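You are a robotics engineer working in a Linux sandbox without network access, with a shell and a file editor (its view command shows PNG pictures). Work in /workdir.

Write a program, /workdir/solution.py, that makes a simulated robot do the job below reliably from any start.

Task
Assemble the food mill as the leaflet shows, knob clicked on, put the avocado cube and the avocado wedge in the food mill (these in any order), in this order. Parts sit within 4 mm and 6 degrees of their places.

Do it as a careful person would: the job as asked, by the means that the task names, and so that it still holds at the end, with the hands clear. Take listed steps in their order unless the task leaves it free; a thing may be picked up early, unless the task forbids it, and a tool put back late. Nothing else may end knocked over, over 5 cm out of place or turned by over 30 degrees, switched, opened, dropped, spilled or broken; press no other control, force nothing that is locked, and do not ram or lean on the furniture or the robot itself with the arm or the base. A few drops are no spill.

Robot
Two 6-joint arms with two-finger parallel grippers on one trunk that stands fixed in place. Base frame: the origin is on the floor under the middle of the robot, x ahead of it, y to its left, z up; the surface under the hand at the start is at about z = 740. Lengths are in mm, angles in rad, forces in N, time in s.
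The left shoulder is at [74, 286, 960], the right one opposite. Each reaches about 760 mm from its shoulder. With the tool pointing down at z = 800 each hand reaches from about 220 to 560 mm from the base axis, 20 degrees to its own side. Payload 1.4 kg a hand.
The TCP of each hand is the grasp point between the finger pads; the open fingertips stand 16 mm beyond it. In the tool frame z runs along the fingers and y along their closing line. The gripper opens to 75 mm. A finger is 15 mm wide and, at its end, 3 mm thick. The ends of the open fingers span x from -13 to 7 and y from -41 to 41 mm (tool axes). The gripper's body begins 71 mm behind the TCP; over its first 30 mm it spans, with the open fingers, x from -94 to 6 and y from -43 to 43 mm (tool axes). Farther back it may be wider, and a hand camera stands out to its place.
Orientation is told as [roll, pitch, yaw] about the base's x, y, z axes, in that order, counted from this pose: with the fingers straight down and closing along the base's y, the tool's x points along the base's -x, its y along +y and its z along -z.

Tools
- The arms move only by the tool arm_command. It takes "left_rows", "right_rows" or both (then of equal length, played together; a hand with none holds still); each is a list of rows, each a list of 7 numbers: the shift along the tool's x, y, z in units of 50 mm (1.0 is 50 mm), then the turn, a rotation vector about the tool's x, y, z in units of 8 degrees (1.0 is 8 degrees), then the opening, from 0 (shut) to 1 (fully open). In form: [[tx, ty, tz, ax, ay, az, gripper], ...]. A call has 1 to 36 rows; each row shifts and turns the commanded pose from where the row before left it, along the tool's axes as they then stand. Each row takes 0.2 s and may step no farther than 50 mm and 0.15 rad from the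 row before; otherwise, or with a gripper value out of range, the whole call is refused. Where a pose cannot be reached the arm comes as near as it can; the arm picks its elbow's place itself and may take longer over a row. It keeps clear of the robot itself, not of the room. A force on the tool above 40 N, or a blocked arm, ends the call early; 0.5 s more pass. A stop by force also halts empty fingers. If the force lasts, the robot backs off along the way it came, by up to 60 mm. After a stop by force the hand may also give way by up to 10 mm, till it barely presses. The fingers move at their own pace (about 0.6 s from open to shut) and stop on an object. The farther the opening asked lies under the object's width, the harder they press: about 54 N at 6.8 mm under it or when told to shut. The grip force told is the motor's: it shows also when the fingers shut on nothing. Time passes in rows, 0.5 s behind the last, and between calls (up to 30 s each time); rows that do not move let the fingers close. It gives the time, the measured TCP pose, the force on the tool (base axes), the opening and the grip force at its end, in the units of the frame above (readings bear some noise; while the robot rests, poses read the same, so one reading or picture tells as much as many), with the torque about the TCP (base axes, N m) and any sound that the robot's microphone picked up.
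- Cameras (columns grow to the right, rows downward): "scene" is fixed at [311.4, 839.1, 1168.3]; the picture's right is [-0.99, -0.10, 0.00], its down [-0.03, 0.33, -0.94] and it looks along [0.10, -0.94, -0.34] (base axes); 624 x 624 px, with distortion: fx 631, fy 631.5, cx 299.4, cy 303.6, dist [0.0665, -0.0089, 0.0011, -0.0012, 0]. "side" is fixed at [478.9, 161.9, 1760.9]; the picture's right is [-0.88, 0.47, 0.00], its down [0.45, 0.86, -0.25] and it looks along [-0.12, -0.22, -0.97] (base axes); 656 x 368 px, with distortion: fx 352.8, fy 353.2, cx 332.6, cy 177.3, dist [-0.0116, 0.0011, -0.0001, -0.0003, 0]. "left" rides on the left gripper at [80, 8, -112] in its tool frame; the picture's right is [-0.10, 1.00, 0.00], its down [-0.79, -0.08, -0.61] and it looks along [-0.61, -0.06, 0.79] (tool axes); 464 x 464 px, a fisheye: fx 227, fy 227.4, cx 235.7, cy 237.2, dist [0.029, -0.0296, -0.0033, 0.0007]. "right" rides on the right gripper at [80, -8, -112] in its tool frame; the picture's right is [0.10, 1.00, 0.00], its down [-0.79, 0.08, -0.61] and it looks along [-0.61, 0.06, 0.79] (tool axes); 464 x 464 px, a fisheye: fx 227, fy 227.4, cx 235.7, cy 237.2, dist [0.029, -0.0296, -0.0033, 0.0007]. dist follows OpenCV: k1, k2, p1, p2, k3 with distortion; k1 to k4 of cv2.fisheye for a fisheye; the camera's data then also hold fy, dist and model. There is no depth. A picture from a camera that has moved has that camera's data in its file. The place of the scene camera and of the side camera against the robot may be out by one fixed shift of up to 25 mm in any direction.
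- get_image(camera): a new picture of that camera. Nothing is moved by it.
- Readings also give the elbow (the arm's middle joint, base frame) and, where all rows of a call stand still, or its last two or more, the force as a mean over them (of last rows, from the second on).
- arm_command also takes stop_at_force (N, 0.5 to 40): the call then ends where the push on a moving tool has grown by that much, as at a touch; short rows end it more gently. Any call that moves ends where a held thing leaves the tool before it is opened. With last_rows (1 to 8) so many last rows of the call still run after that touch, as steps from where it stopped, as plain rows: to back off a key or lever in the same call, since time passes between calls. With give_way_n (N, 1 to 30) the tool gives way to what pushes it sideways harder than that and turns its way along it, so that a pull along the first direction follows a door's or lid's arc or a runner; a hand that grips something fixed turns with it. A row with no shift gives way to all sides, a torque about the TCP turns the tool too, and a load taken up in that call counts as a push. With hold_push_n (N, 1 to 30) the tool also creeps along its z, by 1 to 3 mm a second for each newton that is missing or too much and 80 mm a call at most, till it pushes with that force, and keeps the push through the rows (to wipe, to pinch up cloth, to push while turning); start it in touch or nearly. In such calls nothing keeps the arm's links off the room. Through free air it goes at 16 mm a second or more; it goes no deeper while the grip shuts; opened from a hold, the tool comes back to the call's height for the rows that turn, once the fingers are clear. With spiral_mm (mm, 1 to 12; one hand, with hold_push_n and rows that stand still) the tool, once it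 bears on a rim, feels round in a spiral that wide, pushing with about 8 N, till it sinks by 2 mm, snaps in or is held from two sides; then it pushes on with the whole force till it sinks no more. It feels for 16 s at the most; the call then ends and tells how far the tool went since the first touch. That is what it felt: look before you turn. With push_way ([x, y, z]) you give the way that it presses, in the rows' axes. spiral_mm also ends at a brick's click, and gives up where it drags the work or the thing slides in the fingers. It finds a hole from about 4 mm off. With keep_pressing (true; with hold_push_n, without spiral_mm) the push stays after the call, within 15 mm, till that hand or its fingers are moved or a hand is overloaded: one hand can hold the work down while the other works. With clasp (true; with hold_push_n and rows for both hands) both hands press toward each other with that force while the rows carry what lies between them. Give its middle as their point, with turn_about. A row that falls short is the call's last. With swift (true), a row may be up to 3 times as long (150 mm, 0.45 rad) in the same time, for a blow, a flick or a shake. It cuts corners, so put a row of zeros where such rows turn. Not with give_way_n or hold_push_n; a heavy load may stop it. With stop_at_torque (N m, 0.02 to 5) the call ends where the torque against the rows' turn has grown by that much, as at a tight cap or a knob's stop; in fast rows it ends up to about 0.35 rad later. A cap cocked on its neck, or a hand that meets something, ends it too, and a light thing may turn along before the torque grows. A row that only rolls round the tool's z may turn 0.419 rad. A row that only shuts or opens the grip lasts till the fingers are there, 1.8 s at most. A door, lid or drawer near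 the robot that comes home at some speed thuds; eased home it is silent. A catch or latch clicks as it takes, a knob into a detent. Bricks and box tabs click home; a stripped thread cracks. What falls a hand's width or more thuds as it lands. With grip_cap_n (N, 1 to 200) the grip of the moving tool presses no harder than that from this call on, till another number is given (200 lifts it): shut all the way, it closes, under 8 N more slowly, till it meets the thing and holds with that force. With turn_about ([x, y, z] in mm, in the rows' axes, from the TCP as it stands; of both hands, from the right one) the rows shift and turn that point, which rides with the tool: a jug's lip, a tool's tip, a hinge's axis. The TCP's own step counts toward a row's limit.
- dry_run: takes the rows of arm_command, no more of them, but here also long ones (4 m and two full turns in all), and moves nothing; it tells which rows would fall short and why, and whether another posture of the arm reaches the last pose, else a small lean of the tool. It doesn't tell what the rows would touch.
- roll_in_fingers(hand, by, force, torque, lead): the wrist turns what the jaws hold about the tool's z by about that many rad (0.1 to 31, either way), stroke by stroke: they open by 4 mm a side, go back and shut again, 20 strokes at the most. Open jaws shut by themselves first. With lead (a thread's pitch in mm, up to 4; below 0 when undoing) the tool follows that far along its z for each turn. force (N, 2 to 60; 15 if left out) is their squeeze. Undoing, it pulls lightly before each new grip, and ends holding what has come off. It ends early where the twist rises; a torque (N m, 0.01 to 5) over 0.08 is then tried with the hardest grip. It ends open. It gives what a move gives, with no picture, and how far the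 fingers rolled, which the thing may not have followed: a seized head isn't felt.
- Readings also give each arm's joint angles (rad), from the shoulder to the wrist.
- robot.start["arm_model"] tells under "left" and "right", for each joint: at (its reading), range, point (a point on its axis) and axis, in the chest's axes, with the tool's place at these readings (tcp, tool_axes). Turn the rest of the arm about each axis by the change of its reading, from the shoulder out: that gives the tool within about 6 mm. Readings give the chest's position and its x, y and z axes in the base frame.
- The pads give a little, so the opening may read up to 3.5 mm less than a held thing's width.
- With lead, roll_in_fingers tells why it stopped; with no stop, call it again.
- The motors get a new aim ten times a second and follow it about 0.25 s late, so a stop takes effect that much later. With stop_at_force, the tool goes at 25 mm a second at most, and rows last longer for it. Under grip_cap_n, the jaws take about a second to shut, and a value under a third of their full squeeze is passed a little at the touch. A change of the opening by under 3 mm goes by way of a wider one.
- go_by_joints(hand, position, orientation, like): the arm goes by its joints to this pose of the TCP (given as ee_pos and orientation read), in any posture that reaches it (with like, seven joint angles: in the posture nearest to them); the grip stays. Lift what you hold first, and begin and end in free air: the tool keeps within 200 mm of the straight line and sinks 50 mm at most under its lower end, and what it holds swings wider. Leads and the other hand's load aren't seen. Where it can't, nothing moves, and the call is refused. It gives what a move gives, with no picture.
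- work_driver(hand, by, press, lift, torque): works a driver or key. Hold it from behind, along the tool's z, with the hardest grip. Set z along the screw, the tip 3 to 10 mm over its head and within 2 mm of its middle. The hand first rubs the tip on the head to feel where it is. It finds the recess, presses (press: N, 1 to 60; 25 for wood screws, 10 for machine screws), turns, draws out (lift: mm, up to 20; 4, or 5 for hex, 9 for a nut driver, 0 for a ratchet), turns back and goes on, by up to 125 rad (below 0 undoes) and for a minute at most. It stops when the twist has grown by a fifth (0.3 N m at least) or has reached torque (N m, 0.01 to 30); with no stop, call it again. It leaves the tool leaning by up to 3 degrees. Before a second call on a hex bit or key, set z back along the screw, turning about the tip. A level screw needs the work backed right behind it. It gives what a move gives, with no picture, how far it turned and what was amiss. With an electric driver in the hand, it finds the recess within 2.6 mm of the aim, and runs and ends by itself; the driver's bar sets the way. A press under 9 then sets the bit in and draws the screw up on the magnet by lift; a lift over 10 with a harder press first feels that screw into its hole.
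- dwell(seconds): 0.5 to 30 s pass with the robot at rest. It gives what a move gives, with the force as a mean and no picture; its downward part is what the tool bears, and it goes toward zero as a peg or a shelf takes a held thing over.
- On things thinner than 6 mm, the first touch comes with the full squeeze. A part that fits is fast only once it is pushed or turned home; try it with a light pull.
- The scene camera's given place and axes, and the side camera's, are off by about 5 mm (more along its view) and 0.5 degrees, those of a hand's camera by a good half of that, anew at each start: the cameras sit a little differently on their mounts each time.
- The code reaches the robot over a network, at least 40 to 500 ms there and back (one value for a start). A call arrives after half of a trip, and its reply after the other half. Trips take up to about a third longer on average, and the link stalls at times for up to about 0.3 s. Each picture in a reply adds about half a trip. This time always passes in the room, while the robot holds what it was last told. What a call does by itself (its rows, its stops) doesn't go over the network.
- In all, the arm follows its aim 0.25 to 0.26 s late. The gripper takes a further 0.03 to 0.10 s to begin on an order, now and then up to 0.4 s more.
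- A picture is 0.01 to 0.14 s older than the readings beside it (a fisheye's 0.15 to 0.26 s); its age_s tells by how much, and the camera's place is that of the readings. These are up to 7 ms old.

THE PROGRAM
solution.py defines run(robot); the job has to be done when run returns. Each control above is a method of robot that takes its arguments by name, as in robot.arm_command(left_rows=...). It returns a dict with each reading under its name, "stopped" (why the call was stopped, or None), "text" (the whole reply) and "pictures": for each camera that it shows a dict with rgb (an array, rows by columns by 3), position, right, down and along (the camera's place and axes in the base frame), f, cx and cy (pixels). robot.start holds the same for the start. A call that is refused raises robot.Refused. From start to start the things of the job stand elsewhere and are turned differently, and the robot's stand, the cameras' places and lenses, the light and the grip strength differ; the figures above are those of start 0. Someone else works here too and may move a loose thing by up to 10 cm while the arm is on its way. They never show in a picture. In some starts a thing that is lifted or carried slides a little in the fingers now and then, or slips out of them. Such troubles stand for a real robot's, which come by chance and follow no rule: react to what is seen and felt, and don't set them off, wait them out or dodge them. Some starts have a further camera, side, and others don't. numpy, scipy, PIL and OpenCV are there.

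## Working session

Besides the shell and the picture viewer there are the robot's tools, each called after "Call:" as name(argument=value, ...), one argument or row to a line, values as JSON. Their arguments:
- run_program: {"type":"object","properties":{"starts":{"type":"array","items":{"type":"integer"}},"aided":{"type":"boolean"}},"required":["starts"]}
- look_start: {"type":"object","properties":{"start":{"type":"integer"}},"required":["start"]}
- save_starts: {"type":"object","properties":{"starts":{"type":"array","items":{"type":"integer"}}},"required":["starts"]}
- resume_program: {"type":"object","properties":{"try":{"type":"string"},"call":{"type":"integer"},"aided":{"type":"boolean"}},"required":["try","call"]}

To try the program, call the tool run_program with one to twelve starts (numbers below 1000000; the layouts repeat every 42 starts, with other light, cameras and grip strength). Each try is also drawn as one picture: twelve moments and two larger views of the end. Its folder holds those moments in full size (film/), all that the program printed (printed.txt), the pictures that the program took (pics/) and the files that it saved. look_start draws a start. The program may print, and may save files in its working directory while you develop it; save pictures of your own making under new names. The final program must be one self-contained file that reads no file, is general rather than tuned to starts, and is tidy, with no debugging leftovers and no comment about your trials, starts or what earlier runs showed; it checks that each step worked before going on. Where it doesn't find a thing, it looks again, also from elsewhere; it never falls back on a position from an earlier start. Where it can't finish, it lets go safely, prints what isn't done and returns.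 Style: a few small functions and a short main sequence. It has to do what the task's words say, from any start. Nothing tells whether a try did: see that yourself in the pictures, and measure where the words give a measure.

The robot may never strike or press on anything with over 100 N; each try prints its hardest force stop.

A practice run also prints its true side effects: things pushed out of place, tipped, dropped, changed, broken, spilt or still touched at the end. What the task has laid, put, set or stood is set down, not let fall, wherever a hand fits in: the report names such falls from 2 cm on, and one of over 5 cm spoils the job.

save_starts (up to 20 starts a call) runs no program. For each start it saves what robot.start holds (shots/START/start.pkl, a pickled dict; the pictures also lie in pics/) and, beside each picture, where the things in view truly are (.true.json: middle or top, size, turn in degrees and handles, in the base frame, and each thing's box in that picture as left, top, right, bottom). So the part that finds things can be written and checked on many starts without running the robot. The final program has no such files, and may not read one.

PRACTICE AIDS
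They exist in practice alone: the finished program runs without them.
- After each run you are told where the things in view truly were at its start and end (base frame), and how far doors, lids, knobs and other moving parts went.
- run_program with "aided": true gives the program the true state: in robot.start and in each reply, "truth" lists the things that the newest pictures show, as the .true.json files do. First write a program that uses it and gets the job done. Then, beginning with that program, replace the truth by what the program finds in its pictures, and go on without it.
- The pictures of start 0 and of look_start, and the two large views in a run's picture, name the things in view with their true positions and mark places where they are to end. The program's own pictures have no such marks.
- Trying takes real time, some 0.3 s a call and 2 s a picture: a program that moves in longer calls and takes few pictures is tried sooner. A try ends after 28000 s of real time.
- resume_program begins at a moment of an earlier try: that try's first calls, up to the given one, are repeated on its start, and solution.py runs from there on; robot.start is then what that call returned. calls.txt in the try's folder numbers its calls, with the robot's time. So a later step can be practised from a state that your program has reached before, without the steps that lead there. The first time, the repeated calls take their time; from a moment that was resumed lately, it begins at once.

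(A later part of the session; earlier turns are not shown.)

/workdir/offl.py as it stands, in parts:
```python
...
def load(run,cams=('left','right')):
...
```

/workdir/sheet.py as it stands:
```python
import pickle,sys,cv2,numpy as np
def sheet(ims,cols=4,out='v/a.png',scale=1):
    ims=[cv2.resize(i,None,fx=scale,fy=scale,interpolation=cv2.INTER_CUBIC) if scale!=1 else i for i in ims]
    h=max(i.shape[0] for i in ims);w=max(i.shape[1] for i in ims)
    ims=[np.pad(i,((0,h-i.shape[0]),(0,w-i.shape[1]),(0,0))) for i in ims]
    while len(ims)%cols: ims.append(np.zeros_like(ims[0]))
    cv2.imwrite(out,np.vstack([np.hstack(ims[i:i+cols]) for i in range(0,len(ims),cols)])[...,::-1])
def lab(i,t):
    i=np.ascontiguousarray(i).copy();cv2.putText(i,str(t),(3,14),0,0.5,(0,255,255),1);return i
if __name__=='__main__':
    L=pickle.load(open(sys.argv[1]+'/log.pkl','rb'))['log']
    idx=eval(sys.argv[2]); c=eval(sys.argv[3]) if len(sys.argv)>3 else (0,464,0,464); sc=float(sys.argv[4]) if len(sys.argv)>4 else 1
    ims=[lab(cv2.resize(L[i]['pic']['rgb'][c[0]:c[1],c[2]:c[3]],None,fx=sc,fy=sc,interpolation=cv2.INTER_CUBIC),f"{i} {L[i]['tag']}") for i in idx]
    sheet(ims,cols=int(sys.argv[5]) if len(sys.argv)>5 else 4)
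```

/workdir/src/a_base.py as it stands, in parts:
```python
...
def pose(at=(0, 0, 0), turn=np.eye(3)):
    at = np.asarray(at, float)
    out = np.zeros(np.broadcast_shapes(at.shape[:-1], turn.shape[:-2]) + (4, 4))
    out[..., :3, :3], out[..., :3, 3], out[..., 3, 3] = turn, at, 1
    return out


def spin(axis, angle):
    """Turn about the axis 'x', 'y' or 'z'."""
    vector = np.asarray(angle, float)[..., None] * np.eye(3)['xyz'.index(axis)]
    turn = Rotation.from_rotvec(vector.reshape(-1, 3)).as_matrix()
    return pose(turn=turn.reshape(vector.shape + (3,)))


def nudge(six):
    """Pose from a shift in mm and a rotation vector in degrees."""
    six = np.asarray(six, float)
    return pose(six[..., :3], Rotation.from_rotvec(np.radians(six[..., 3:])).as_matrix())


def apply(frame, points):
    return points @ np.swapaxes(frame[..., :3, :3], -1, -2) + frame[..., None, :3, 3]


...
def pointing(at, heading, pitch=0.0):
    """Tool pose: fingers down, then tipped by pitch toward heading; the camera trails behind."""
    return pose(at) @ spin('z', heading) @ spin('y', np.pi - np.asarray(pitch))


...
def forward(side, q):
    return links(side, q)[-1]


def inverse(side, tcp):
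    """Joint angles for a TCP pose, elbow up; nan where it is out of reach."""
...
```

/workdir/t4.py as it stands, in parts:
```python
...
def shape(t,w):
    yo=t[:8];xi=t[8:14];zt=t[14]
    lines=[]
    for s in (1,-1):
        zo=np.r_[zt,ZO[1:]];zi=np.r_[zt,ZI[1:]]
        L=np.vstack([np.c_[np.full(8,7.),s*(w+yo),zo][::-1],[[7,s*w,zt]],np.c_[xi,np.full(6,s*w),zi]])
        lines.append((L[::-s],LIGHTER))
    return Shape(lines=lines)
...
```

View /workdir/v/b.png

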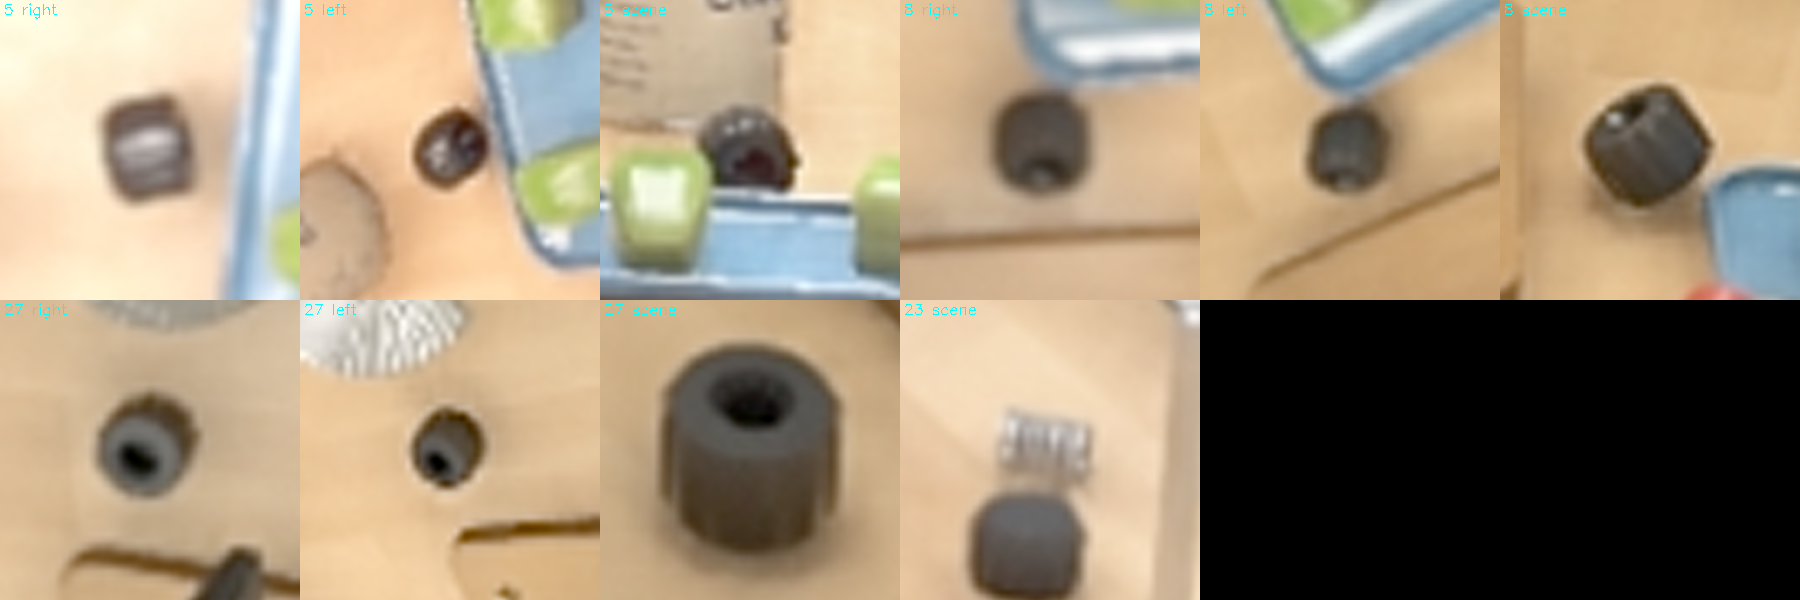

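```bash
cd /workdir; python3 - <<'E'
from dev import *
for s in range(0,42,3):
    st=pickle.load(open(f'shots/{s}/start.pkl','rb'))
    e=[np.abs(forward(sd,np.delete(st[h+'_joint angles'],2))[:3,3]-st[h+'_ee_pos']).max() for h,sd in (('left',-1),('right',1))]
    print(s,st['chest position'],st['left_ee_pos'],st['right_ee_pos'],np.round(e,1),list(st['pictures']))
print(st['pictures']['left'].keys(),st['pictures']['left']['right'],st['pictures']['left']['position'])
D=pickle.load(open('runs/006_start4/log.pkl','rb'));print(D['log'][3]['read'])
E
head -20 runs/006_start4/calls.txt; ls runs/006_start4
```

```text
0 [-0.1, -0.1, 959.9] [265.7, 59.0, 979.3] [324.6, -224.2, 978.7] [0.5 0.3] ['scene', 'right', 'left', 'side']
3 [-0.1, 0.0, 960.0] [316.7, 107.1, 979.8] [316.4, -104.1, 979.7] [0.2 0.3] ['scene', 'right', 'left', 'side']
6 [-0.2, -0.3, 960.1] [295.0, 157.1, 1027.9] [267.0, -59.0, 978.8] [0.4 0.5] ['scene', 'right', 'left', 'side']
9 [0.2, -0.0, 960.1] [263.4, 77.6, 979.6] [295.2, -155.4, 979.8] [0.2 0.2] ['scene', 'right', 'left', 'side']
12 [-0.1, -0.1, 960.0] [248.6, 112.1, 1025.4] [315.6, -109.7, 978.8] [0.2 0.5] ['scene', 'right', 'left', 'side']
15 [0.0, -0.0, 960.0] [267.4, 58.6, 1013.9] [246.7, -480.5, 1008.2] [0.5 0.7] ['scene', 'right', 'left', 'side']
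18 [-0.1, -0.1, 959.8] [313.9, 233.7, 980.7] [266.4, -56.8, 999.8] [0.4 0.2] ['scene', 'right', 'left', 'side']
21 [0.2, -0.1, 959.8] [262.8, 72.1, 979.9] [314.8, -237.9, 980.0] [0.1 0.6] ['scene', 'right', 'left', 'side']
24 [-0.1, -0.2, 960.0] [307.7, 127.3, 978.9] [304.7, -142.3, 980.7] [0.4 0.3] ['scene', 'right', 'left', 'side']
27 [0.1, 0.0, 960.0] [265.9, 60.9, 1002.4] [290.5, -165.4, 978.6] [0.2 0.3] ['scene', 'right', 'left', 'side']
30 [-0.1, -0.0, 960.0] [303.9, 134.5, 1002.8] [298.5, -149.0, 1002.5] [0.3 0.2] ['scene', 'right', 'left', 'side']
33 [-0.2, 0.0, 959.9] [272.5, -7.9, 980.8] [265.1, -291.6, 1020.4] [0.2 0.1] ['scene', 'right', 'left', 'side']
36 [-0.0, -0.3, 959.9] [305.1, 133.3, 1011.7] [258.9, -84.0, 1022.3] [0.2 0.3] ['scene', 'right', 'left', 'side']
39 [0.2, 0.0, 959.9] [317.0, 105.0, 980.1] [312.8, -111.8, 979.6] [0.2 0.3] ['scene', 'right', 'left', 'side']
dict_keys(['position', 'right', 'down', 'along', 'f', 'cx', 'cy', 'fy', 'dist', 'model', 'age_s', 'rgb']) [ 0.1   1.   -0.01] [ 237.1  114.2 1092.1]
{'stopped': None, 't': 15.7, 'left_ee_pos': [328.3, 130.1, 949.3], 'left_orientation': [0.007, 0.007, 0.354], 'left_wrist_force': [1.7, -1.1, 0.5], 'left_torque': [0.02, 0.03, 0.0], 'left_width': 75.0, 'left_finger_force': 0.1, 'left_joint angles': [0.463, 0.297, 0.0, 1.607, 1.248, 1.571, 0.819], 'left_elbow': [146.6, 258.3, 1213.0], 'right_ee_pos': [330.8, -250.9, 982.2], 'right_orientation': [-0.007, -0.008, 0.002], 'right_wrist_force': [-0.8, 0.2, 1.0], 'right_torque': [0.0, 0.04, -0.04], 'right_width': 74.9, 'right_finger_force': 0.1, 'right_joint angles': [0.159, 0.168, 0.0, 1.632, 1.333, 1.58, 0.157], 'right_elbow': [125.0, -289.2, 1220.2], "left joints allow a turn about the tool's z of": [2.967, -1.222], 'chest position': [-0.2, -0.1,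 960.0], 'chest axes': [[1.0, 0.0, 0.0], [0.0, 1.0, 0.0], [0.0, 0.0, 1.0]]}
1 2.3 s arm_command
2 4.1 s arm_command
3 5.1 s arm_command
4 5.1 s get_image
5 7.0 s arm_command
6 8.0 s arm_command
7 8.0 s get_image
8 11.1 s arm_command
9 12.0 s arm_command
10 12.1 s get_image
11 14.7 s arm_command
12 15.7 s arm_command
13 15.8 s get_image
14 18.2 s arm_command
15 19.2 s arm_command
16 19.3 s get_image
17 21.7 s arm_command
18 22.7 s arm_command
19 22.8 s get_image
20 25.8 s arm_command
calls.txt
film
film.png
frames.pkl
log.pkl
pics
printed.txt
solution.py
```

```bash
cd /workdir; cat > src/e_arm.py <<'E'
# ---------------------------------------------------------------- the arms

def picture_frame(picture):
    axes = np.array([picture['right'], picture['down'], picture['along']]).T
    return pose(picture['position'], Rotation.from_matrix(axes).as_matrix())


def six(frame):
    """Shift in mm and rotation vector in degrees of a pose."""
    turn = Rotation.from_matrix(frame[..., :3, :3].reshape(-1, 3, 3)).as_rotvec().reshape(frame.shape[:-2] + (3,))
    return np.concatenate([frame[..., :3, 3], np.degrees(turn)], -1)


def slide(start, end, shares):
    """Poses on the straight way between two poses."""
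    return start @ nudge(np.outer(shares, six(inv(start) @ end)))


class Arm:
    """Its true joint angles are the readings q plus error; aim is the pose that it was last told."""

    def __init__(self, robot, name):
        self.robot, self.name, self.side = robot, name, 1 if name == 'right' else -1
        self.offset = self.error = np.zeros(6)
        self.read(robot.start)
        self.aim, self.opening = forward(self.side, self.q), 75.0
        self.mount = self.stated = inv(self.aim) @ picture_frame(robot.start['pictures'][name])

    def read(self, reply):
        turn = Rotation.from_euler('xyz', reply[self.name + '_orientation']).as_matrix()
        self.q = inverse(self.side, pose(reply[self.name + '_ee_pos'], turn) @ spin('y', np.pi))
        self.width, self.reply = reply[self.name + '_width'], reply

    @property
    def tool(self):
        return forward(self.side, self.q + self.error)

    def rows(self, aims):
        steps = six(inv(np.array([self.aim, *aims[:-1]])) @ aims) / [50, 50, 50, 8, 8, 8]
        return [[*step, self.opening / 75] for step in steps.tolist()]

    def send(self, aims, **how):
        for first in range(0, len(aims), 36):
            part = aims[first:first + 36]
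            self.read(self.robot.arm_command(**{self.name + '_rows': self.rows(part)}, **how))
            self.aim = part[-1]
            if self.reply['stopped']:
                self.aim = forward(self.side, self.q)
                return False
        return True

    def swing(self, q, step=35):
        """By the joints to these true angles."""
        start, end = inverse(self.side, self.aim), q - self.error
        travel = np.abs(np.diff(forward(self.side, np.linspace(start, end, 11)), axis=0))
        count = int(10 * max(np.linalg.norm(travel[:, :3, 3], axis=1).max() / step, travel[:, :3, :3].max() / 0.08)) + 2
        return self.send(forward(self.side, np.linspace(start, end, count + 1)[[*range(1, count + 1), -1]]))
E
cat > build.py <<'E'
import glob,sys
s='\n\n'.join(open(f).read().rstrip()+'\n' for f in sorted(glob.glob('/workdir/src/*.py')))
for f in sys.argv[1:]: s+='\n\n'+open(f).read()
open('/workdir/solution.py','w').write(s);print(len(s.splitlines()),'lines')
E
cat > x1.py <<'E'
import pickle
def run(robot):
    L=[];a=Arm(robot,'right');b=Arm(robot,'left')
    b.swing(inverse(-1,pointing([300,350,980],0)))
    def log(tag): L.append((tag,inverse(1,a.aim),a.q,a.reply['right_wrist_force'],a.reply['t']))
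    rng=np.random.default_rng(0)
    for P,h,p in (([450,0,950],.6,.5),([330,-250,930],0,0),([560,-150,930],.2,.6)):
        a.swing(inverse(1,pointing(P,h,p)));log('go')
        a.send(np.array([a.aim]*3));log('wait')
        for ax in range(3):
            for d in [1]*5+[-1]*8+[1]*5:
                A=a.aim.copy();A[ax,3]+=d;a.send(np.array([A,A]));log(f'ax{ax}')
        for k in range(6):
            q=inverse(1,a.aim)+rng.normal(0,.01,6);a.send(forward(1,np.array([q,q])));log('step')
            amp=np.radians([1,1,1,2,2,2])*np.array([1,1,-.7,-.7,.45,.45,-.25,-.25,.1,.1,0,0])[:,None]
            a.send(forward(1,q+amp));log('dither')
    pickle.dump(L,open('lag.pkl','wb'))
    for y in (-300,-200,-100,0):
      for z in (760,830):
        r=[]
        for x in (220,190,160,130):
            q=inverse(1,pointing([x,y,z],0))
            if np.isnan(q).any(): r.append('nan');continue
            t=robot.dry_run(right_rows=a.rows(np.array([pointing([x+120,y,z+100],0),pointing([x,y,z],0)])))
            r.append(t['text'][:150])
            if 'every row' not in t['text']: break
        print(y,z,x,r[-1])
    print({k:v for k,v in t.items()})
E
python3 build.py x1.py
```

```text
534 lines
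```

Call:
run_program(
  starts=[2],
  aided=true,
)

```text
start 2: the program ran to its end; ended at 256 s after 226 calls; force stops 0; side effects: none; picture: runs/007_start2/film.png
truly, at the start (base frame, mm): yellow pudding basin middle [491.0, 20.0, 776.0], turned -92.0 degrees; mill hopper middle [432.0, 249.0, 774.0], turned 108.0 degrees; sieve disc middle [580.0, -140.0, 793.0], turned -90.0 degrees; crank paddle middle [461.0, -186.0, 800.0], turned 5.0 degrees; coil spring middle [267.0, -219.0, 754.0], turned 11.0 degrees; lock knob middle [257.0, -138.0, 749.0], turned 74.0 degrees; avocado cube middle [325.0, -273.0, 756.0], turned 120.0 degrees; food mill top [444.0, 213.0, 765.0], turned 18.0 degrees; avocado wedge middle [291.0, -226.0, 756.0], turned 132.0 degrees; blue tasting dish middle [308.0, -250.0, 744.0], turned 126.0 degrees; oak peg board middle [453.0, -214.0, 757.0], turned -85.0 degrees; condensed milk tin middle [347.0, -375.0, 773.0], turned -90.0 degrees; sprinkles jar middle [432.0, -375.0, 777.0], turned -90.0 degrees; chocolate tub middle [557.0, -297.0, 767.0], turned -90.0 degrees; vanilla bottle middle [510.0, -383.0, 781.0], turned -90.0 degrees; wafer box middle [590.0, -383.0, 780.0], turned -90.0 degrees
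truly, at the end (base frame, mm): yellow pudding basin middle [491.0, 20.0, 776.0], turned -92.0 degrees; mill hopper middle [432.0, 249.0, 774.0], turned 108.0 degrees; sieve disc middle [580.0, -140.0, 793.0], turned -90.0 degrees; crank paddle middle [461.0, -186.0, 800.0], turned 5.0 degrees; coil spring middle [267.0, -219.0, 754.0], turned 11.0 degrees; lock knob middle [257.0, -138.0, 749.0], turned 74.0 degrees; avocado cube middle [325.0, -273.0, 756.0], turned 120.0 degrees; food mill top [444.0, 213.0, 765.0], turned 18.0 degrees; avocado wedge middle [291.0, -226.0, 756.0], turned 132.0 degrees; chocolate tub middle [557.0, -297.0, 767.0], turned -90.0 degrees; oak peg board middle [453.0, -214.0, 757.0], turned -85.0 degrees; food mill leaflet middle [767.0, -116.0, 873.0], turned -99.0 degrees; wafer box middle [590.0, -383.0, 780.0], turned -90.0 degrees; vanilla bottle middle [510.0, -383.0, 781.0], turned -90.0 degrees; sprinkles jar middle [432.0, -375.0, 777.0], turned -90.0 degrees; blue tasting dish middle [308.0, -250.0, 744.0], turned 126.0 degrees
truly, parts that move: brown carton left bottom flap turns from 90 (shut) to 0 (open) degrees: 0 at the start, 0 to 0 on the way, 0 at the end
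ad; no clear posture reaches the last pose from here)", 'right hand would fall short': "row 2 (row 2: the arm would meet the robot's body; short by 15.0 mm and 0.0 rad; no clear posture reaches the last pose from here)", 'truth': [{'name': 'yellow pudding basin', 'centre': [491.0, 20.0, 776.0], 'size': [144.0, 144.0, 72.0], 'yaw': -92.0, 'tilt': 0, 'foot_top_z': [740.0, 812.0]}, {'name': 'mill hopper', 'centre': [432.0, 249.0, 774.0], 'size': [228.0, 152.0, 68.0], 'yaw': 108.0, 'tilt': 0, 'foot_top_z': [740.0, 808.0]}, {'name': 'sieve disc', 'centre': [580.0, -140.0, 793.0], 'size': [89.0, 89.0, 106.0], 'yaw': -90.0, 'tilt': 0, 'foot_top_z': [740.0, 846.0]}, {'name': 'crank paddle', 'centre': [461.0, -186.0, 800.0], 'size': [100.0, 83.0, 97.0], 'yaw': 5.0, 'tilt': 2, 'foot_top_z': [750.0, 851.0]}, {'name': 'coil spring', 'centre': [267.0, -219.0, 754.0], 'size': [15.0, 15.0, 20.0], 'yaw': 11.0, 'tilt': 0, 'foot_top_z': [744.0, 764.0]}, {'name': 'lock knob', 'centre': [257.0, -138.0, 749.0], 'size': [24.0, 24.0, 18.0], 'yaw': 74.0, 'tilt': 0, 'foot_top_z': [740.0, 758.0]}, {'name': 'avocado cube', 'centre': [325.0, -273.0, 756.0], 'size': [25.0, 30.0, 24.0], 'yaw': 120.0, 'tilt': 0, 'foot_top_z': [744.0, 768.0]}, {'name': 'food mill', 'top': [444.0, 213.0, 765.0], 'size': [92.0, 92.0], 'yaw': 18.0}, {'name': 'avocado wedge', 'centre': [291.0, -226.0, 756.0], 'size': [25.0, 50.0, 24.0], 'yaw': 132.0, 'tilt': 0, 'foot_top_z': [744.0, 768.0]}, {'name': 'chocolate tub', 'centre': [557.0, -297.0, 767.0], 'size': [47.0, 47.0, 54.0], 'yaw': -90.0, 'tilt': 0, 'foot_top_z': [740.0, 794.0]}, {'name': 'oak peg board', 'centre': [453.0, -214.0, 757.0], 'size': [150.0, 100.0, 34.0], 'yaw': -85.0, 'tilt': 0, 'foot_top_z': [740.0, 774.0]}, {'name': 'food mill leaflet', 'centre': [767.0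, -116.0, 873.0], 'size': [420.0, 193.0, 265.0], 'yaw': -99.0, 'tilt': 0, 'foot_top_z': [740.0, 1005.0]}, {'name': 'wafer box', 'centre': [590.0, -383.0, 780.0], 'size': [70.0, 36.0, 80.0], 'yaw': -90.0, 'tilt': 0, 'foot_top_z': [740.0, 820.0]}, {'name': 'vanilla bottle', 'centre': [510.0, -383.0, 781.0], 'size': [34.0, 34.0, 82.0], 'yaw': -90.0, 'tilt': 0, 'foot_top_z': [740.0, 822.0]}, {'name': 'sprinkles jar', 'centre': [432.0, -375.0, 777.0], 'size': [44.0, 44.0, 75.0], 'yaw': -90.0, 'tilt': 0, 'foot_top_z': [740.0, 815.0]}, {'name': 'blue tasting dish', 'centre': [308.0, -250.0, 744.0], 'size': [126.0, 70.0, 9.0], 'yaw': 126.0, 'tilt': 0, 'foot_top_z': [740.0, 749.0]}], 'pictures': {}}
```

```bash
cd /workdir; cut -c1-200 runs/007_start2/printed.txt; python3 - <<'E'
from dev import *
L=pickle.load(open('runs/007_start2/lag.pkl','rb'))
for i,(t,a,q,f,tt) in enumerate(L):
    if i<68 or t in('go','wait','dither') or 68<i<90: print(t,np.degrees(a-q),(forward(1,q)[:3,3]-forward(1,a)[:3,3]).round(1),f)
E
```

```text
-300 760 190 right hand would fall short: row 2 (row 2: the arm would meet the robot's body; short by 20.0 mm and 0.0 rad; no clear posture reaches the last pose f
-300 830 220 right hand would fall short: row 2 (row 2: the arm would meet the robot's body; short by 12.0 mm and 0.0 rad; no clear posture reaches the last pose f
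-200 760 160 right hand would fall short: row 2 (row 2: the arm would meet the robot's body; short by 26.0 mm and 0.0 rad; no clear posture reaches the last pose f
-200 830 160 right hand would fall short: row 2 (row 2: the arm would meet the robot's body; short by 14.0 mm and 0.0 rad; no clear posture reaches the last pose f
-100 760 160 right hand would fall short: row 2 (row 2: the arm would meet the robot's body; short by 14.0 mm and 0.0 rad; no clear posture reaches the last pose f
-100 830 160 right hand would fall short: row 2 (row 2: the arm would meet the robot's body; short by 14.0 mm and 0.0 rad; no clear posture reaches the last pose f
0 760 160 right hand would fall short: row 2 (row 2: the arm would meet the robot's body; short by 15.0 mm and 0.0 rad; no clear posture reaches the last pose f
0 830 160 right hand would fall short: row 2 (row 2: the arm would meet the robot's body; short by 15.0 mm and 0.0 rad; no clear posture reaches the last pose f
{'stopped': None, 'text': "right hand would fall short: row 2 (row 2: the arm would meet the robot's body; short by 15.0 mm and 0.0 rad; no clear posture reaches the last pose from here)", 'right hand
go [ 0.02 -0.04  0.36 -0.25  0.21 -0.13] [0.  0.7 1.4] [1.5, 0.0, 0.7]
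wait [ 0.01 -0.02  0.28 -0.19  0.21 -0.14] [-0.1  0.7  1.2] [0.1, 0.7, 0.5]
ax0 [ 0.    0.18 -0.03 -0.08  0.2  -0.05] [-0.7  0.2  1.2] [-0.6, 0.2, 0.2]
ax0 [ 0.04  0.38 -0.28 -0.04  0.19  0.14] [-1.  -0.7  1.5] [-1.3, -0.3, -0.4]
ax0 [ 0.    0.47 -0.43  0.03  0.11  0.  ] [-1.4 -0.7  1.4] [-1.0, -1.4, -0.9]
ax0 [-0.04  0.51 -0.67  0.11  0.1  -0.04] [-2.1 -0.8  0.5] [-1.9, -0.8, -0.1]
ax0 [-0.11  0.69 -0.97  0.22  0.07 -0.1 ] [-3.  -0.8  0.5] [-2.3, -0.4, 0.6]
ax0 [-0.09  0.51 -0.65  0.09  0.13  0.02] [-2.4 -0.4  0.6] [0.5, 0.0, 0.9]
ax0 [ 0.03  0.28 -0.29 -0.04  0.13  0.02] [-1.1 -0.7  0.6] [-0.5, 0.0, 0.5]
ax0 [ 0.06  0.21 -0.24  0.1   0.2   0.16] [-0.4 -0.4  0.5] [0.5, 0.6, 0.5]
ax0 [ 0.06  0.04 -0.14  0.06  0.26  0.25] [-0.3 -0.2 -0.4] [1.1, 1.2, 0.8]
ax0 [ 0.14 -0.16  0.18 -0.06  0.29  0.32] [ 0.7 -0.2 -0.4] [1.6, 0.6, 0.5]
ax0 [ 0.16 -0.42  0.45 -0.24  0.31  0.33] [ 1.  -0.1 -1.2] [1.1, 1.1, 1.2]
ax0 [ 0.21 -0.37  0.15 -0.22  0.35  0.38] [ 0.4 -1.1 -2.5] [2.7, 1.3, 0.7]
ax0 [ 0.17 -0.24 -0.1  -0.1   0.27  0.24] [-0.2 -1.2 -2.7] [1.3, 1.9, 0.4]
ax0 [ 0.12 -0.06 -0.4   0.02  0.25  0.19] [-1.  -1.3 -2.8] [1.1, 0.7, -0.1]
ax0 [ 0.06  0.1  -0.64  0.21  0.16  0.14] [-1.3 -1.2 -2.6] [-0.7, -0.5, -0.1]
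ax0 [ 0.09  0.35 -1.01  0.44  0.23  0.07] [-1.7 -1.5 -2.3] [-1.6, -1.5, -0.5]
ax0 [ 0.12  0.42 -0.65  0.41  0.25  0.06] [-0.5 -0.8  0.3] [1.3, 0.9, 1.2]
ax0 [-0.02  0.62 -0.98  0.54  0.15 -0.01] [-1.7 -0.5  0.2] [-1.3, -1.3, -0.3]
ax1 [ 0.13  0.53 -0.84  0.49  0.22  0.12] [-0.7 -1.2  0.2] [-1.7, -1.3, -0.9]
ax1 [ 0.17  0.49 -0.68  0.54  0.24  0.16] [ 0.2 -1.   0.9] [-2.6, -2.2, -1.3]
ax1 [ 0.23  0.41 -0.41  0.36  0.32  0.31] [ 0.7 -1.1  1.5] [-1.6, -0.4, -0.9]
ax1 [ 0.24  0.39 -0.34  0.31  0.32  0.32] [ 0.8 -1.1  1.7] [0.0, -0.9, 0.1]
ax1 [ 0.36  0.39 -0.42  0.28  0.39  0.33] [ 1.  -2.1  1.2] [3.7, 2.1, 1.3]
ax1 [ 0.19  0.19 -0.12  0.18  0.31  0.27] [ 0.8 -0.6  1.1] [-0.5, -0.7, -0.7]
ax1 [0.21 0.1  0.01 0.2  0.34 0.25] [ 1.3 -0.3  1.1] [-1.1, -1.4, -1.0]
ax1 [0.18 0.01 0.12 0.17 0.33 0.22] [1.4 0.1 1. ] [0.6, -0.1, 0.2]
ax1 [ 0.11 -0.16 -0.14  0.08  0.29  0.09] [-0.1 -0.3 -2. ] [1.1, 1.3, 1.1]
ax1 [ 0.06  0.03 -0.63  0.26  0.16  0.05] [-1.1 -1.  -3. ] [2.1, 3.4, 1.3]
ax1 [-0.04  0.02 -0.68  0.32  0.11 -0.05] [-1.6 -0.3 -3.3] [2.0, 1.0, 1.4]
ax1 [ 0.    0.03 -0.6   0.23  0.13 -0.01] [-1.4 -0.6 -2.9] [1.6, 2.2, 0.4]
ax1 [-0.07 -0.03 -0.33  0.01 -0.02 -0.07] [-1.4 -0.3 -2.1] [1.3, 1.1, -0.1]
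ax1 [ 0.    0.12 -0.56  0.1   0.02 -0.01] [-1.5 -1.1 -2.1] [-0.7, -0.3, -1.4]
ax1 [ 0.    0.21 -0.59  0.21  0.01 -0.  ] [-1.2 -0.9 -1.4] [0.1, -0.3, -0.3]
ax1 [ 0.09  0.34 -0.71  0.21  0.22  0.17] [-1.4 -1.4 -1. ] [-1.3, -0.9, -0.5]
ax1 [ 0.12  0.56 -0.82  0.44  0.22  0.21] [-0.8 -1.3  0.5] [-1.2, -1.4, -0.9]
ax1 [ 0.18  0.4  -0.5   0.34  0.25  0.27] [ 0.2 -1.2  0.9] [-2.5, -1.0, -0.8]
ax2 [ 0.11  0.45 -0.45  0.36  0.21  0.21] [ 0.1 -0.6  1.6] [-2.1, -2.4, -0.4]
ax2 [ 0.11  0.45 -0.68  0.58  0.21  0.21] [ 0.1 -0.6  0.6] [-1.2, -1.4, -1.4]
ax2 [ 0.12  0.53 -1.05  0.88  0.21  0.21] [-0.1 -0.8 -0.5] [-1.5, -0.9, -0.5]
ax2 [ 0.12  0.53 -1.27  1.09  0.21  0.21] [-0.1 -0.8 -1.4] [-1.8, -1.2, -0.6]
ax2 [ 0.1   0.27 -0.65  0.68  0.2   0.19] [ 0.4 -0.2 -0.6] [-2.6, -2.4, -1.4]
ax2 [ 0.11  0.28 -0.42  0.44  0.21  0.2 ] [ 0.4 -0.3  0.5] [3.1, 1.9, 1.9]
ax2 [ 0.21  0.29 -0.48  0.26  0.27  0.29] [ 0.1 -1.5  0. ] [-2.0, -1.0, -0.5]
ax2 [ 0.14  0.36 -0.71  0.31  0.24  0.22] [-0.8 -1.5 -0.7] [-0.5, 0.5, 0.8]
ax2 [ 0.13  0.34 -0.45  0.07  0.24  0.21] [-0.8 -1.4  0.3] [-0.5, 1.2, 0.4]
ax2 [ 0.19  0.29 -0.28  0.05  0.26  0.27] [ 0.  -1.4  0.9] [1.3, 0.7, -0.5]
ax2 [ 0.23  0.3  -0.31  0.08  0.22  0.2 ] [ 0.2 -1.7  0.8] [3.0, 1.8, 2.2]
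ax2 [ 0.2   0.31 -0.21 -0.03  0.26  0.28] [ 0.  -1.5  1.3] [1.7, 0.1, 1.5]
ax2 [ 0.2   0.29 -0.09 -0.13  0.24  0.23] [ 0.1 -1.5  1.7] [-0.4, -0.1, 0.8]
ax2 [ 0.2   0.29 -0.31  0.1   0.24  0.23] [ 0.1 -1.5  0.7] [-0.2, 0.7, 0.4]
ax2 [ 0.17  0.26 -0.48  0.29  0.25  0.25] [ 0.  -1.2 -0.2] [-1.4, -1.3, -1.4]
ax2 [ 0.17  0.25 -0.48  0.41  0.24  0.25] [ 0.4 -0.9 -0.1] [-1.3, -1.4, -0.8]
ax2 [ 0.18  0.21 -0.34  0.32  0.25  0.27] [ 0.6 -0.9  0.2] [-1.0, -1.2, -1.5]
ax2 [ 0.1   0.22 -0.33  0.29  0.21  0.2 ] [ 0.2 -0.4  0.3] [0.7, 0.0, -0.9]
step [ 0.19 -0.04  0.39 -0.15 -0.07  0.41] [ 2.1 -1.2  1.7] [-1.5, -1.3, -1.4]
dither [-0.05 -0.17 -0.49  0.28 -0.04  0.28] [-0.7 -0.5 -3.8] [-0.8, -1.0, -1.0]
step [ 0.4   0.27 -0.39 -0.14 -0.07  0.27] [ 0.8 -4.4 -0.2] [-1.4, -2.9, -1.7]
dither [ 0.09  0.11 -0.1   0.03  0.08 -0.05] [ 0.1 -0.6  0.4] [-2.2, -1.0, -0.1]
step [-0.27  0.05 -0.54  0.02 -0.1  -0.2 ] [-2.9  0.5 -2.7] [-0.8, -1.2, -1.3]
dither [ 0.03 -0.28  0.28 -0.17  0.14  0.06] [ 0.3  0.3 -1. ] [-1.0, -0.6, -0.4]
step [ 0.16  0.17  0.22 -0.17 -0.13  0.14] [ 1.3 -1.3  2.5] [-1.5, -1.8, -1.2]
dither [ 0.16  0.36 -0.92  0.5  -0.14 -0.02] [-0.2 -2.3 -1.6] [3.8, 3.0, 1.7]
step [ 0.36  0.36 -0.73 -0.05 -0.01  0.05] [-0.4 -4.4 -1.3] [-0.9, -1.6, -1.0]
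dither [-0.01  0.4  -0.46  0.12  0.18 -0.05] [-1.4 -0.3  0.8] [-3.1, -1.7, -0.8]
step [-0.17  0.26 -0.5   0.39  0.2   0.17] [-1.4  1.3 -0.2] [-0.9, -0.9, 0.0]
dither [ 0.08 -0.02 -0.19  0.07  0.08  0.12] [-0.  -0.7 -1.2] [-0.1, -0.5, 0.1]
go [-0.25 -0.52  0.56  0.21 -0.21  0.04] [ 3.3  1.1 -0.5] [1.5, -0.1, -0.5]
wait [-0.23 -0.57  0.61  0.16 -0.21  0.06] [ 3.3  1.  -0.5] [1.6, -0.2, 0.3]
ax0 [-0.2  -0.31  0.3   0.21 -0.21  0.03] [ 2.1  0.7 -0.5] [1.1, 0.0, -0.4]
ax0 [-0.21 -0.09  0.04  0.26 -0.21  0.02] [ 1.1  0.6 -0.5] [1.4, 0.0, -0.6]
ax0 [-0.24  0.1  -0.19  0.3  -0.21 -0.01] [ 0.2  0.6 -0.5] [-1.0, -0.4, -0.3]
ax0 [-0.27  0.31 -0.45  0.34 -0.21 -0.04] [-0.8  0.6 -0.5] [-1.5, 0.3, -0.1]
ax0 [-0.02  0.26 -0.24  0.12 -0.25 -0.14] [-0.5 -0.6  0.2] [-2.6, -0.1, -2.0]
ax0 [ 0.02  0.08 -0.02  0.07 -0.25 -0.1 ] [ 0.4 -0.7  0.2] [1.2, 0.9, 0.3]
ax0 [ 0.05 -0.04 -0.09  0.1  -0.17 -0.06] [ 0.1 -0.7 -0.6] [1.7, 0.6, 0.5]
ax0 [ 0.19 -0.23 -0.02 -0.01 -0.13  0.08] [-0.  -1.4 -1.1] [1.5, 0.3, 0.3]
ax0 [ 0.25 -0.18  0.06 -0.02 -0.15  0.13] [ 0.4 -1.7 -0.6] [1.3, -0.1, 0.4]
ax0 [ 0.29 -0.09 -0.19  0.03 -0.13  0.17] [-0.6 -2.  -1.1] [1.2, 0.8, 0.0]
ax0 [ 0.24 -0.14 -0.15  0.04 -0.13  0.12] [-0.4 -1.7 -1.2] [1.7, 0.2, 0.6]
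ax0 [ 0.15 -0.21  0.02  0.05 -0.15  0.15] [ 0.4 -1.2 -0.9] [1.0, 0.4, 0.0]
ax0 [ 0.12 -0.21  0.09  0.09 -0.17  0.12] [ 0.9 -1.  -0.7] [1.6, 0.5, 1.3]
ax0 [ 0.17 -0.   -0.28  0.14 -0.15  0.06] [-0.6 -1.4 -1.1] [1.7, -0.8, 0.0]
ax0 [ 0.12  0.15 -0.47  0.11 -0.2   0.  ] [-1.6 -1.4 -1.1] [-0.2, 0.0, -0.5]
ax0 [ 0.14  0.3  -0.32  0.1  -0.19 -0.09] [-0.8 -1.3  0.1] [-1.6, 0.0, -0.3]
ax0 [ 0.06  0.39 -0.39  0.15 -0.2  -0.05] [-1.  -1.   0.2] [-1.7, 0.4, -1.2]
ax0 [ 0.11  0.46 -0.48  0.16 -0.2  -0.12] [-1.3 -1.2  0.2] [-0.9, -0.1, -0.2]
ax1 [ 0.14  0.38 -0.4   0.17 -0.2   0.02] [-0.9 -1.4  0.1] [-1.2, 0.4, -1.3]
ax1 [ 0.22  0.41 -0.45  0.18 -0.2   0.11] [-1.  -1.9  0.1] [-1.1, 0.0, -1.0]
dither [-0.12 -0.11 -0.14 -0.    0.08 -0.25] [-0.9  0.8 -0.9] [0.9, 0.8, -0.3]
dither [ 0.24  0.02  0.17 -0.08  0.01  0.11] [ 0.7 -1.1  0.7] [1.2, 0.2, 0.8]
dither [ 0.14  0.42 -0.34  0.09  0.18  0.05] [-1.  -0.4  0.7] [0.1, 0.2, 0.0]
dither [ 0.09  0.11 -0.48  0.2  -0.15 -0.03] [-1.4 -1.1 -1.3] [0.6, 0.8, -0.1]
dither [ 0.06  0.08 -0.11  0.08  0.05  0.04] [-0.2 -0.2 -0.1] [-0.8, -0.5, -0.5]
dither [ 0.37 -0.05  0.16 -0.23 -0.08  0.35] [ 0.3 -2.2  0.5] [1.0, -0.6, -0.5]
go [ 0.26  0.96 -1.65  0.33  0.44 -0.18] [-4.8 -2.5 -1.2] [-1.7, -1.2, 0.5]
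wait [ 0.26  0.96 -1.63  0.31  0.44 -0.18] [-4.8 -2.5 -1.1] [-2.3, -1.1, -0.8]
dither [-0.06 -0.13  0.12 -0.09 -0.03  0.2 ] [ 0.   0.3 -0.5] [-4.0, -1.5, -1.6]
dither [-0.02 -0.3   0.28 -0.47  0.1  -0.07] [-1.   0.3 -1.8] [-1.0, -0.8, 0.6]
dither [ 0.1   0.04 -0.31  0.16  0.11  0.11] [-0.5 -0.9 -1.2] [-2.0, -0.4, -0.7]
dither [ 0.12  0.1  -0.1  -0.1   0.09  0.11] [-0.5 -1.1  0.1] [0.8, 0.2, 0.4]
dither [ 0.   -0.   -0.65  0.34 -0.14 -0.14] [-1.4 -0.8 -3.4] [-1.8, -0.3, -0.4]
dither [ 0.24  0.21 -0.39  0.23  0.23  0.07] [-0.2 -1.8 -0.1] [-3.1, -1.1, -0.3]
```

```bash
cd /workdir; python3 - <<'E'
from dev import *
names={}
for s in range(42):
    T={}
    for f in glob.glob(f'shots/{s}/pics/*.true.json'):
        J=json.load(open(f));J=J if isinstance(J,list) else J.get('things',J)
        for t in J: T[t['name']]=t
    for n in T: names.setdefault(n,[]).append((s,T[n]))
for n,l in names.items():
    C=np.array([t.get('centre',t.get('top')) for s,t in l]);print(n,len(l),C.min(0),C.max(0),l[0][1]['size'])
print([(s,t['centre'][:2],t['yaw']) for s,t in names.get('food mill leaflet',[])])
E
python3 - <<'E'
import cv2,glob,numpy as np
ims=[]
for s in range(42):
    f=glob.glob(f'/workdir/shots/{s}/pics/*side.png')
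    if f: 
        i=cv2.imread(f[0]);cv2.putText(i,str(s),(5,30),0,1,(0,255,255),2);ims.append(i)
print(len(ims));ims=[cv2.resize(i,(620,348)) for i in ims[:12]]
cv2.imwrite('/workdir/v/a.png',np.vstack([np.hstack(ims[i:i+3]) for i in range(0,12,3)]))
E
```

```text
yellow pudding basin 42 [319. -99. 776.] [577. 130. 776.] [144.0, 144.0, 72.0]
mill hopper 42 [328.  80. 774.] [555. 355. 774.] [228.0, 152.0, 68.0]
sieve disc 42 [ 215. -296.  793.] [643.  57. 793.] [89.0, 89.0, 106.0]
crank paddle 42 [ 252. -388.  767.] [588. 152. 800.] [100.0, 83.0, 97.0]
coil spring 42 [ 193. -405.  747.] [684. 114. 762.] [15.0, 15.0, 20.0]
lock knob 42 [ 207. -408.  749.] [678.  97. 761.] [24.0, 24.0, 18.0]
avocado cube 42 [ 186. -338.  756.] [553. 131. 756.] [25.0, 30.0, 24.0]
food mill 42 [315.  80. 765.] [553. 373. 765.] [92.0, 92.0]
avocado wedge 42 [ 194. -388.  756.] [528. 117. 756.] [25.0, 50.0, 24.0]
blue tasting dish 42 [ 212. -360.  744.] [537. 124. 744.] [126.0, 70.0, 9.0]
oak peg board 41 [ 299. -312.  757.] [522. -58. 757.] [150.0, 100.0, 34.0]
condensed milk tin 42 [ 247. -475.  773.] [ 397. -275.  773.] [54.0, 54.0, 66.0]
sprinkles jar 42 [ 332. -475.  777.] [ 482. -275.  777.] [44.0, 44.0, 75.0]
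chocolate tub 40 [ 457. -397.  767.] [ 607. -197.  767.] [47.0, 47.0, 54.0]
vanilla bottle 40 [ 410. -483.  781.] [ 560. -283.  781.] [34.0, 34.0, 82.0]
wafer box 30 [ 490. -483.  780.] [ 590. -283.  780.] [70.0, 36.0, 80.0]
42Traceback (most recent call last):
  File "<stdin>", line 10, in <module>
KeyError: 'size'
```

View /workdir/v/a.png

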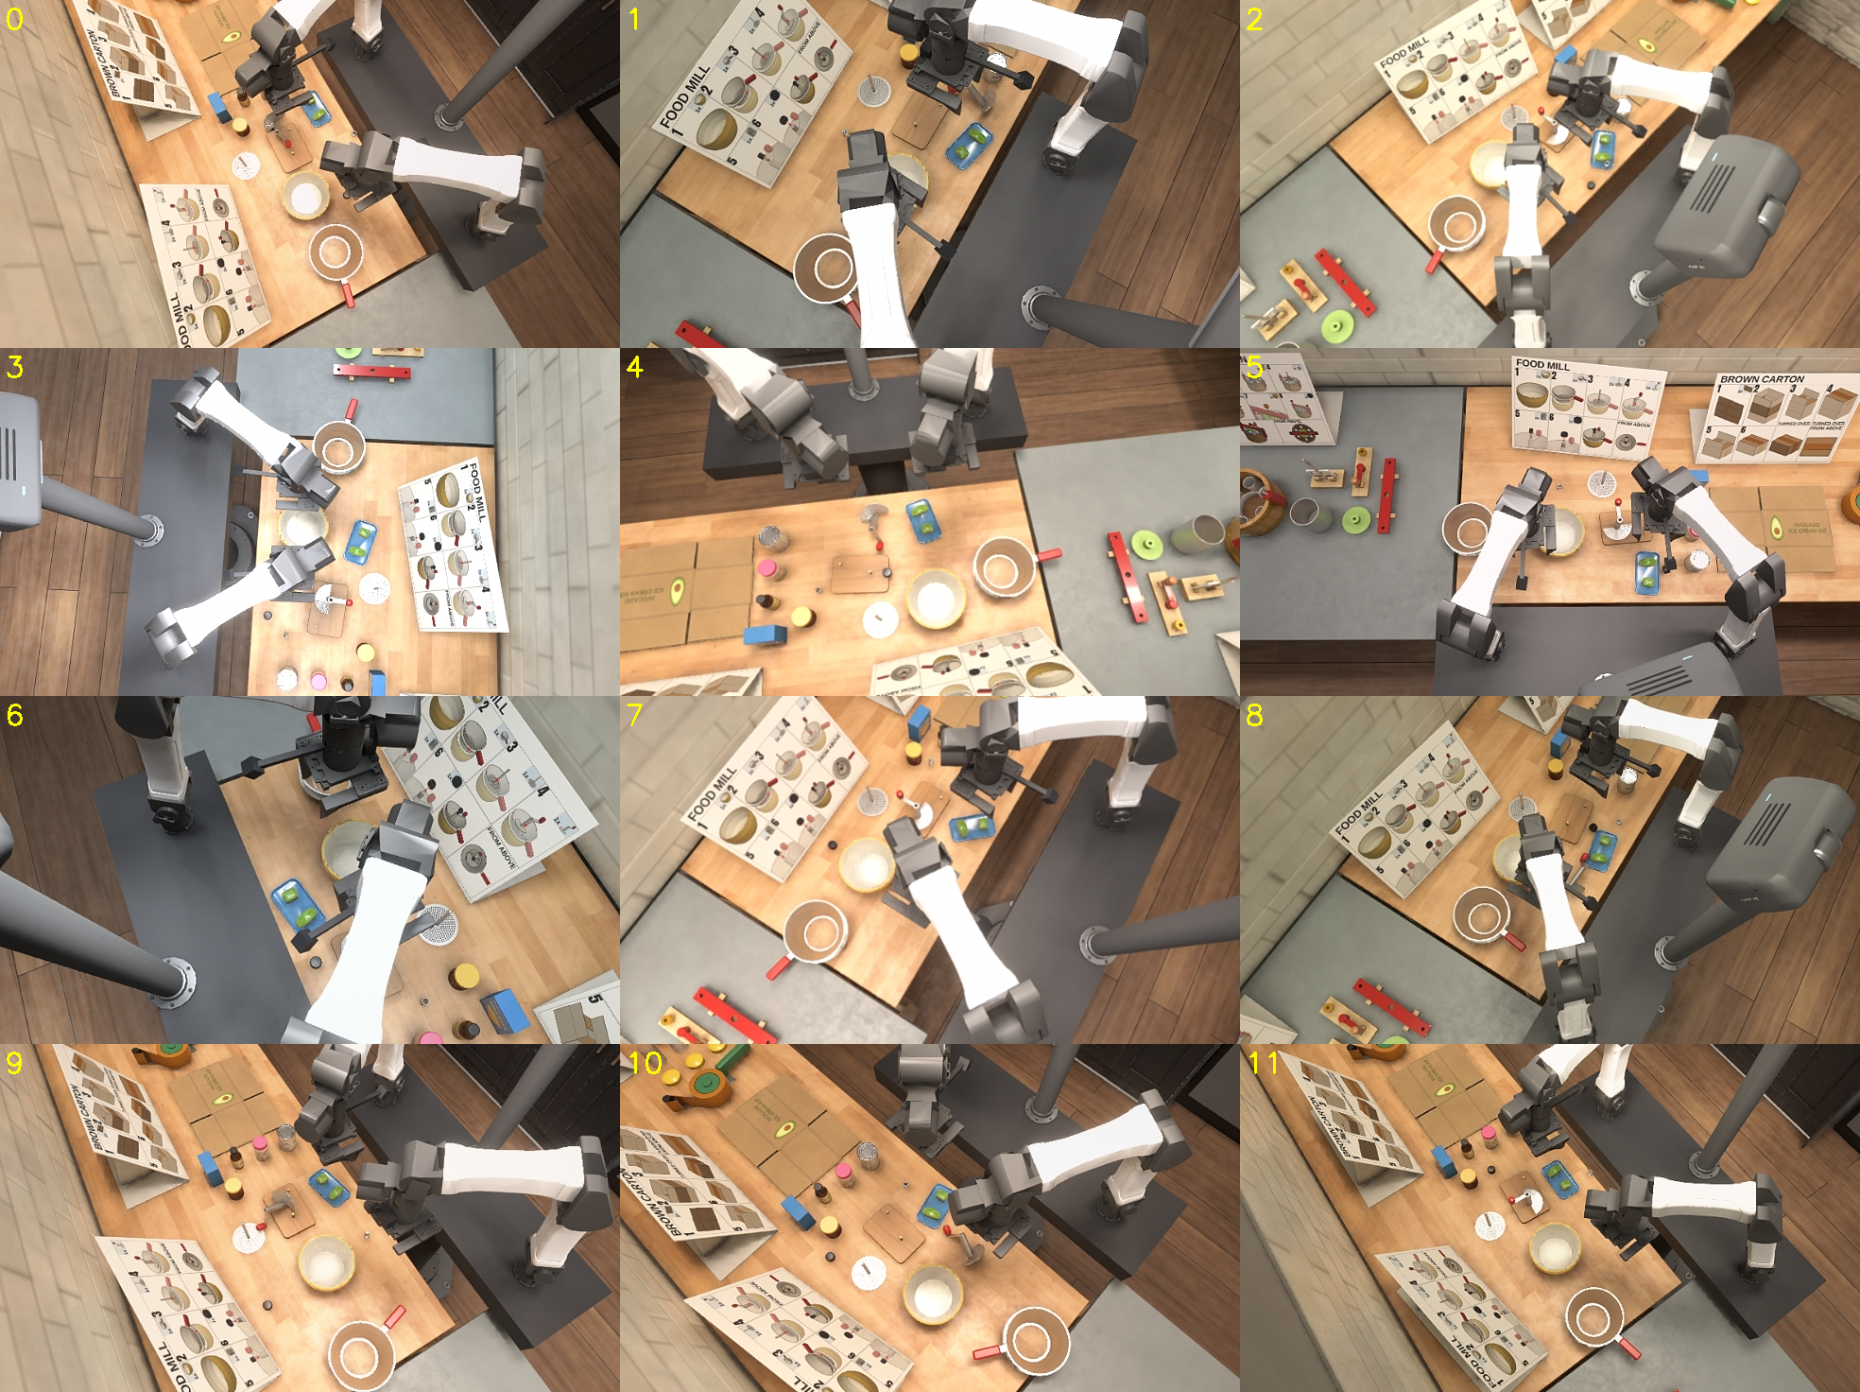

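```bash
cd /workdir; df -h . | tail -1; ls runs/006_start4/pics | head -5; cat > rec.py <<'E'
import pickle, time, traceback
class Recorder:
    def __init__(s, robot):
        s.robot, s.start, s.Refused, s.log = robot, robot.start, robot.Refused, []
    def __getattr__(s, name):
        if name.startswith('__'): raise AttributeError(name)
        def call(**k):
            r = getattr(s.robot, name)(**k)
            s.log.append((name, k, {**r, 'pictures': {c: {**p, 'rgb': cv2.imencode('.png', p['rgb'])[1]} for c, p in r.get('pictures', {}).items()}}))
            return r
        return call
    def save(s): pickle.dump((s.start, s.log), open('rec.pkl', 'wb'))
E
cat > x2.py <<'E'
SURVEY = [(300, 330, 0, -10, 0), (290, 120, -20, -10, 0), (430, 0, -40, 10, 0), (545, 100, -20, 25, 0),
          (550, 220, -10, 25, -80), (540, 340, 10, 20, 0), (420, 390, 70, 20, 0), (400, 190, -85, 20, 0)]
def run(robot):
    robot=Recorder(robot)
    arms=[Arm(robot,'left'),Arm(robot,'right')]
    park=lambda a:a.swing(inverse(a.side,pointing([280,-400*a.side,1010],-0.3*a.side)))
    park(arms[1])
    for a in arms:
        for x,y,h,p,r in SURVEY:
            T=pointing([x,-a.side*y,945],-a.side*np.radians(h),np.radians(p))@spin('z',a.side*np.radians(r))
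            a.swing(inverse(a.side,T));robot.get_image(camera=a.name)
            if np.abs(a.tool-T).max()>10: print(a.name,x,y,(a.tool-T)[:3,3])
        park(a)
    robot.save()
E
python3 - <<'E'
from dev import *
exec(open('x2.py').read())
for x,y,h,p,r in SURVEY:
    T=pointing([x,-y,945],-np.radians(h),np.radians(p))@spin('z',np.radians(r));q=inverse(1,T);print(q,((q>JOINT_RANGE[0])&(q<JOINT_RANGE[1])).all(),apply(T,np.array([[80,0,-112.]])))
print(inverse(1,pointing([280,-400,1010],-0.3)))
E
python3 build.py rec.py x2.py
```

```text
/dev/vda        252G  1.8G   80G   3% /
000_left.json
000_left.png
000_right.json
000_right.png
000_scene.json
[-0.1   0.22  1.76  1.33  1.59 -0.09] True [[ 240.66 -330.   1069.19]]
[0.6  0.4  1.52 1.38 1.53 0.25] True [[ 234.24 -140.29 1069.19]]
[ 0.68  0.98  0.49  1.49  1.57 -0.02] True [[ 354.75  -63.14 1041.41]]
[0.39 0.83 0.81 1.07 1.59 0.04] True [[ 432.39 -140.99 1012.7 ]]
[ 0.26  0.52  1.38  0.81  1.61 -1.32] True [[ 504.67 -307.99 1040.64]]
[-0.08  0.7   1.02  1.08  1.6   0.09] True [[ 428.24 -320.29 1022.88]]
[-0.21  0.3   1.61  1.05  1.87  0.98] True [[ 381.19 -283.36 1022.88]]
[ 0.27  0.27  1.64  1.11  1.24 -1.19] True [[ 390.11 -303.05 1022.88]]
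[-0.41  0.06  1.65  1.44  1.57 -0.11]
534 lines
```

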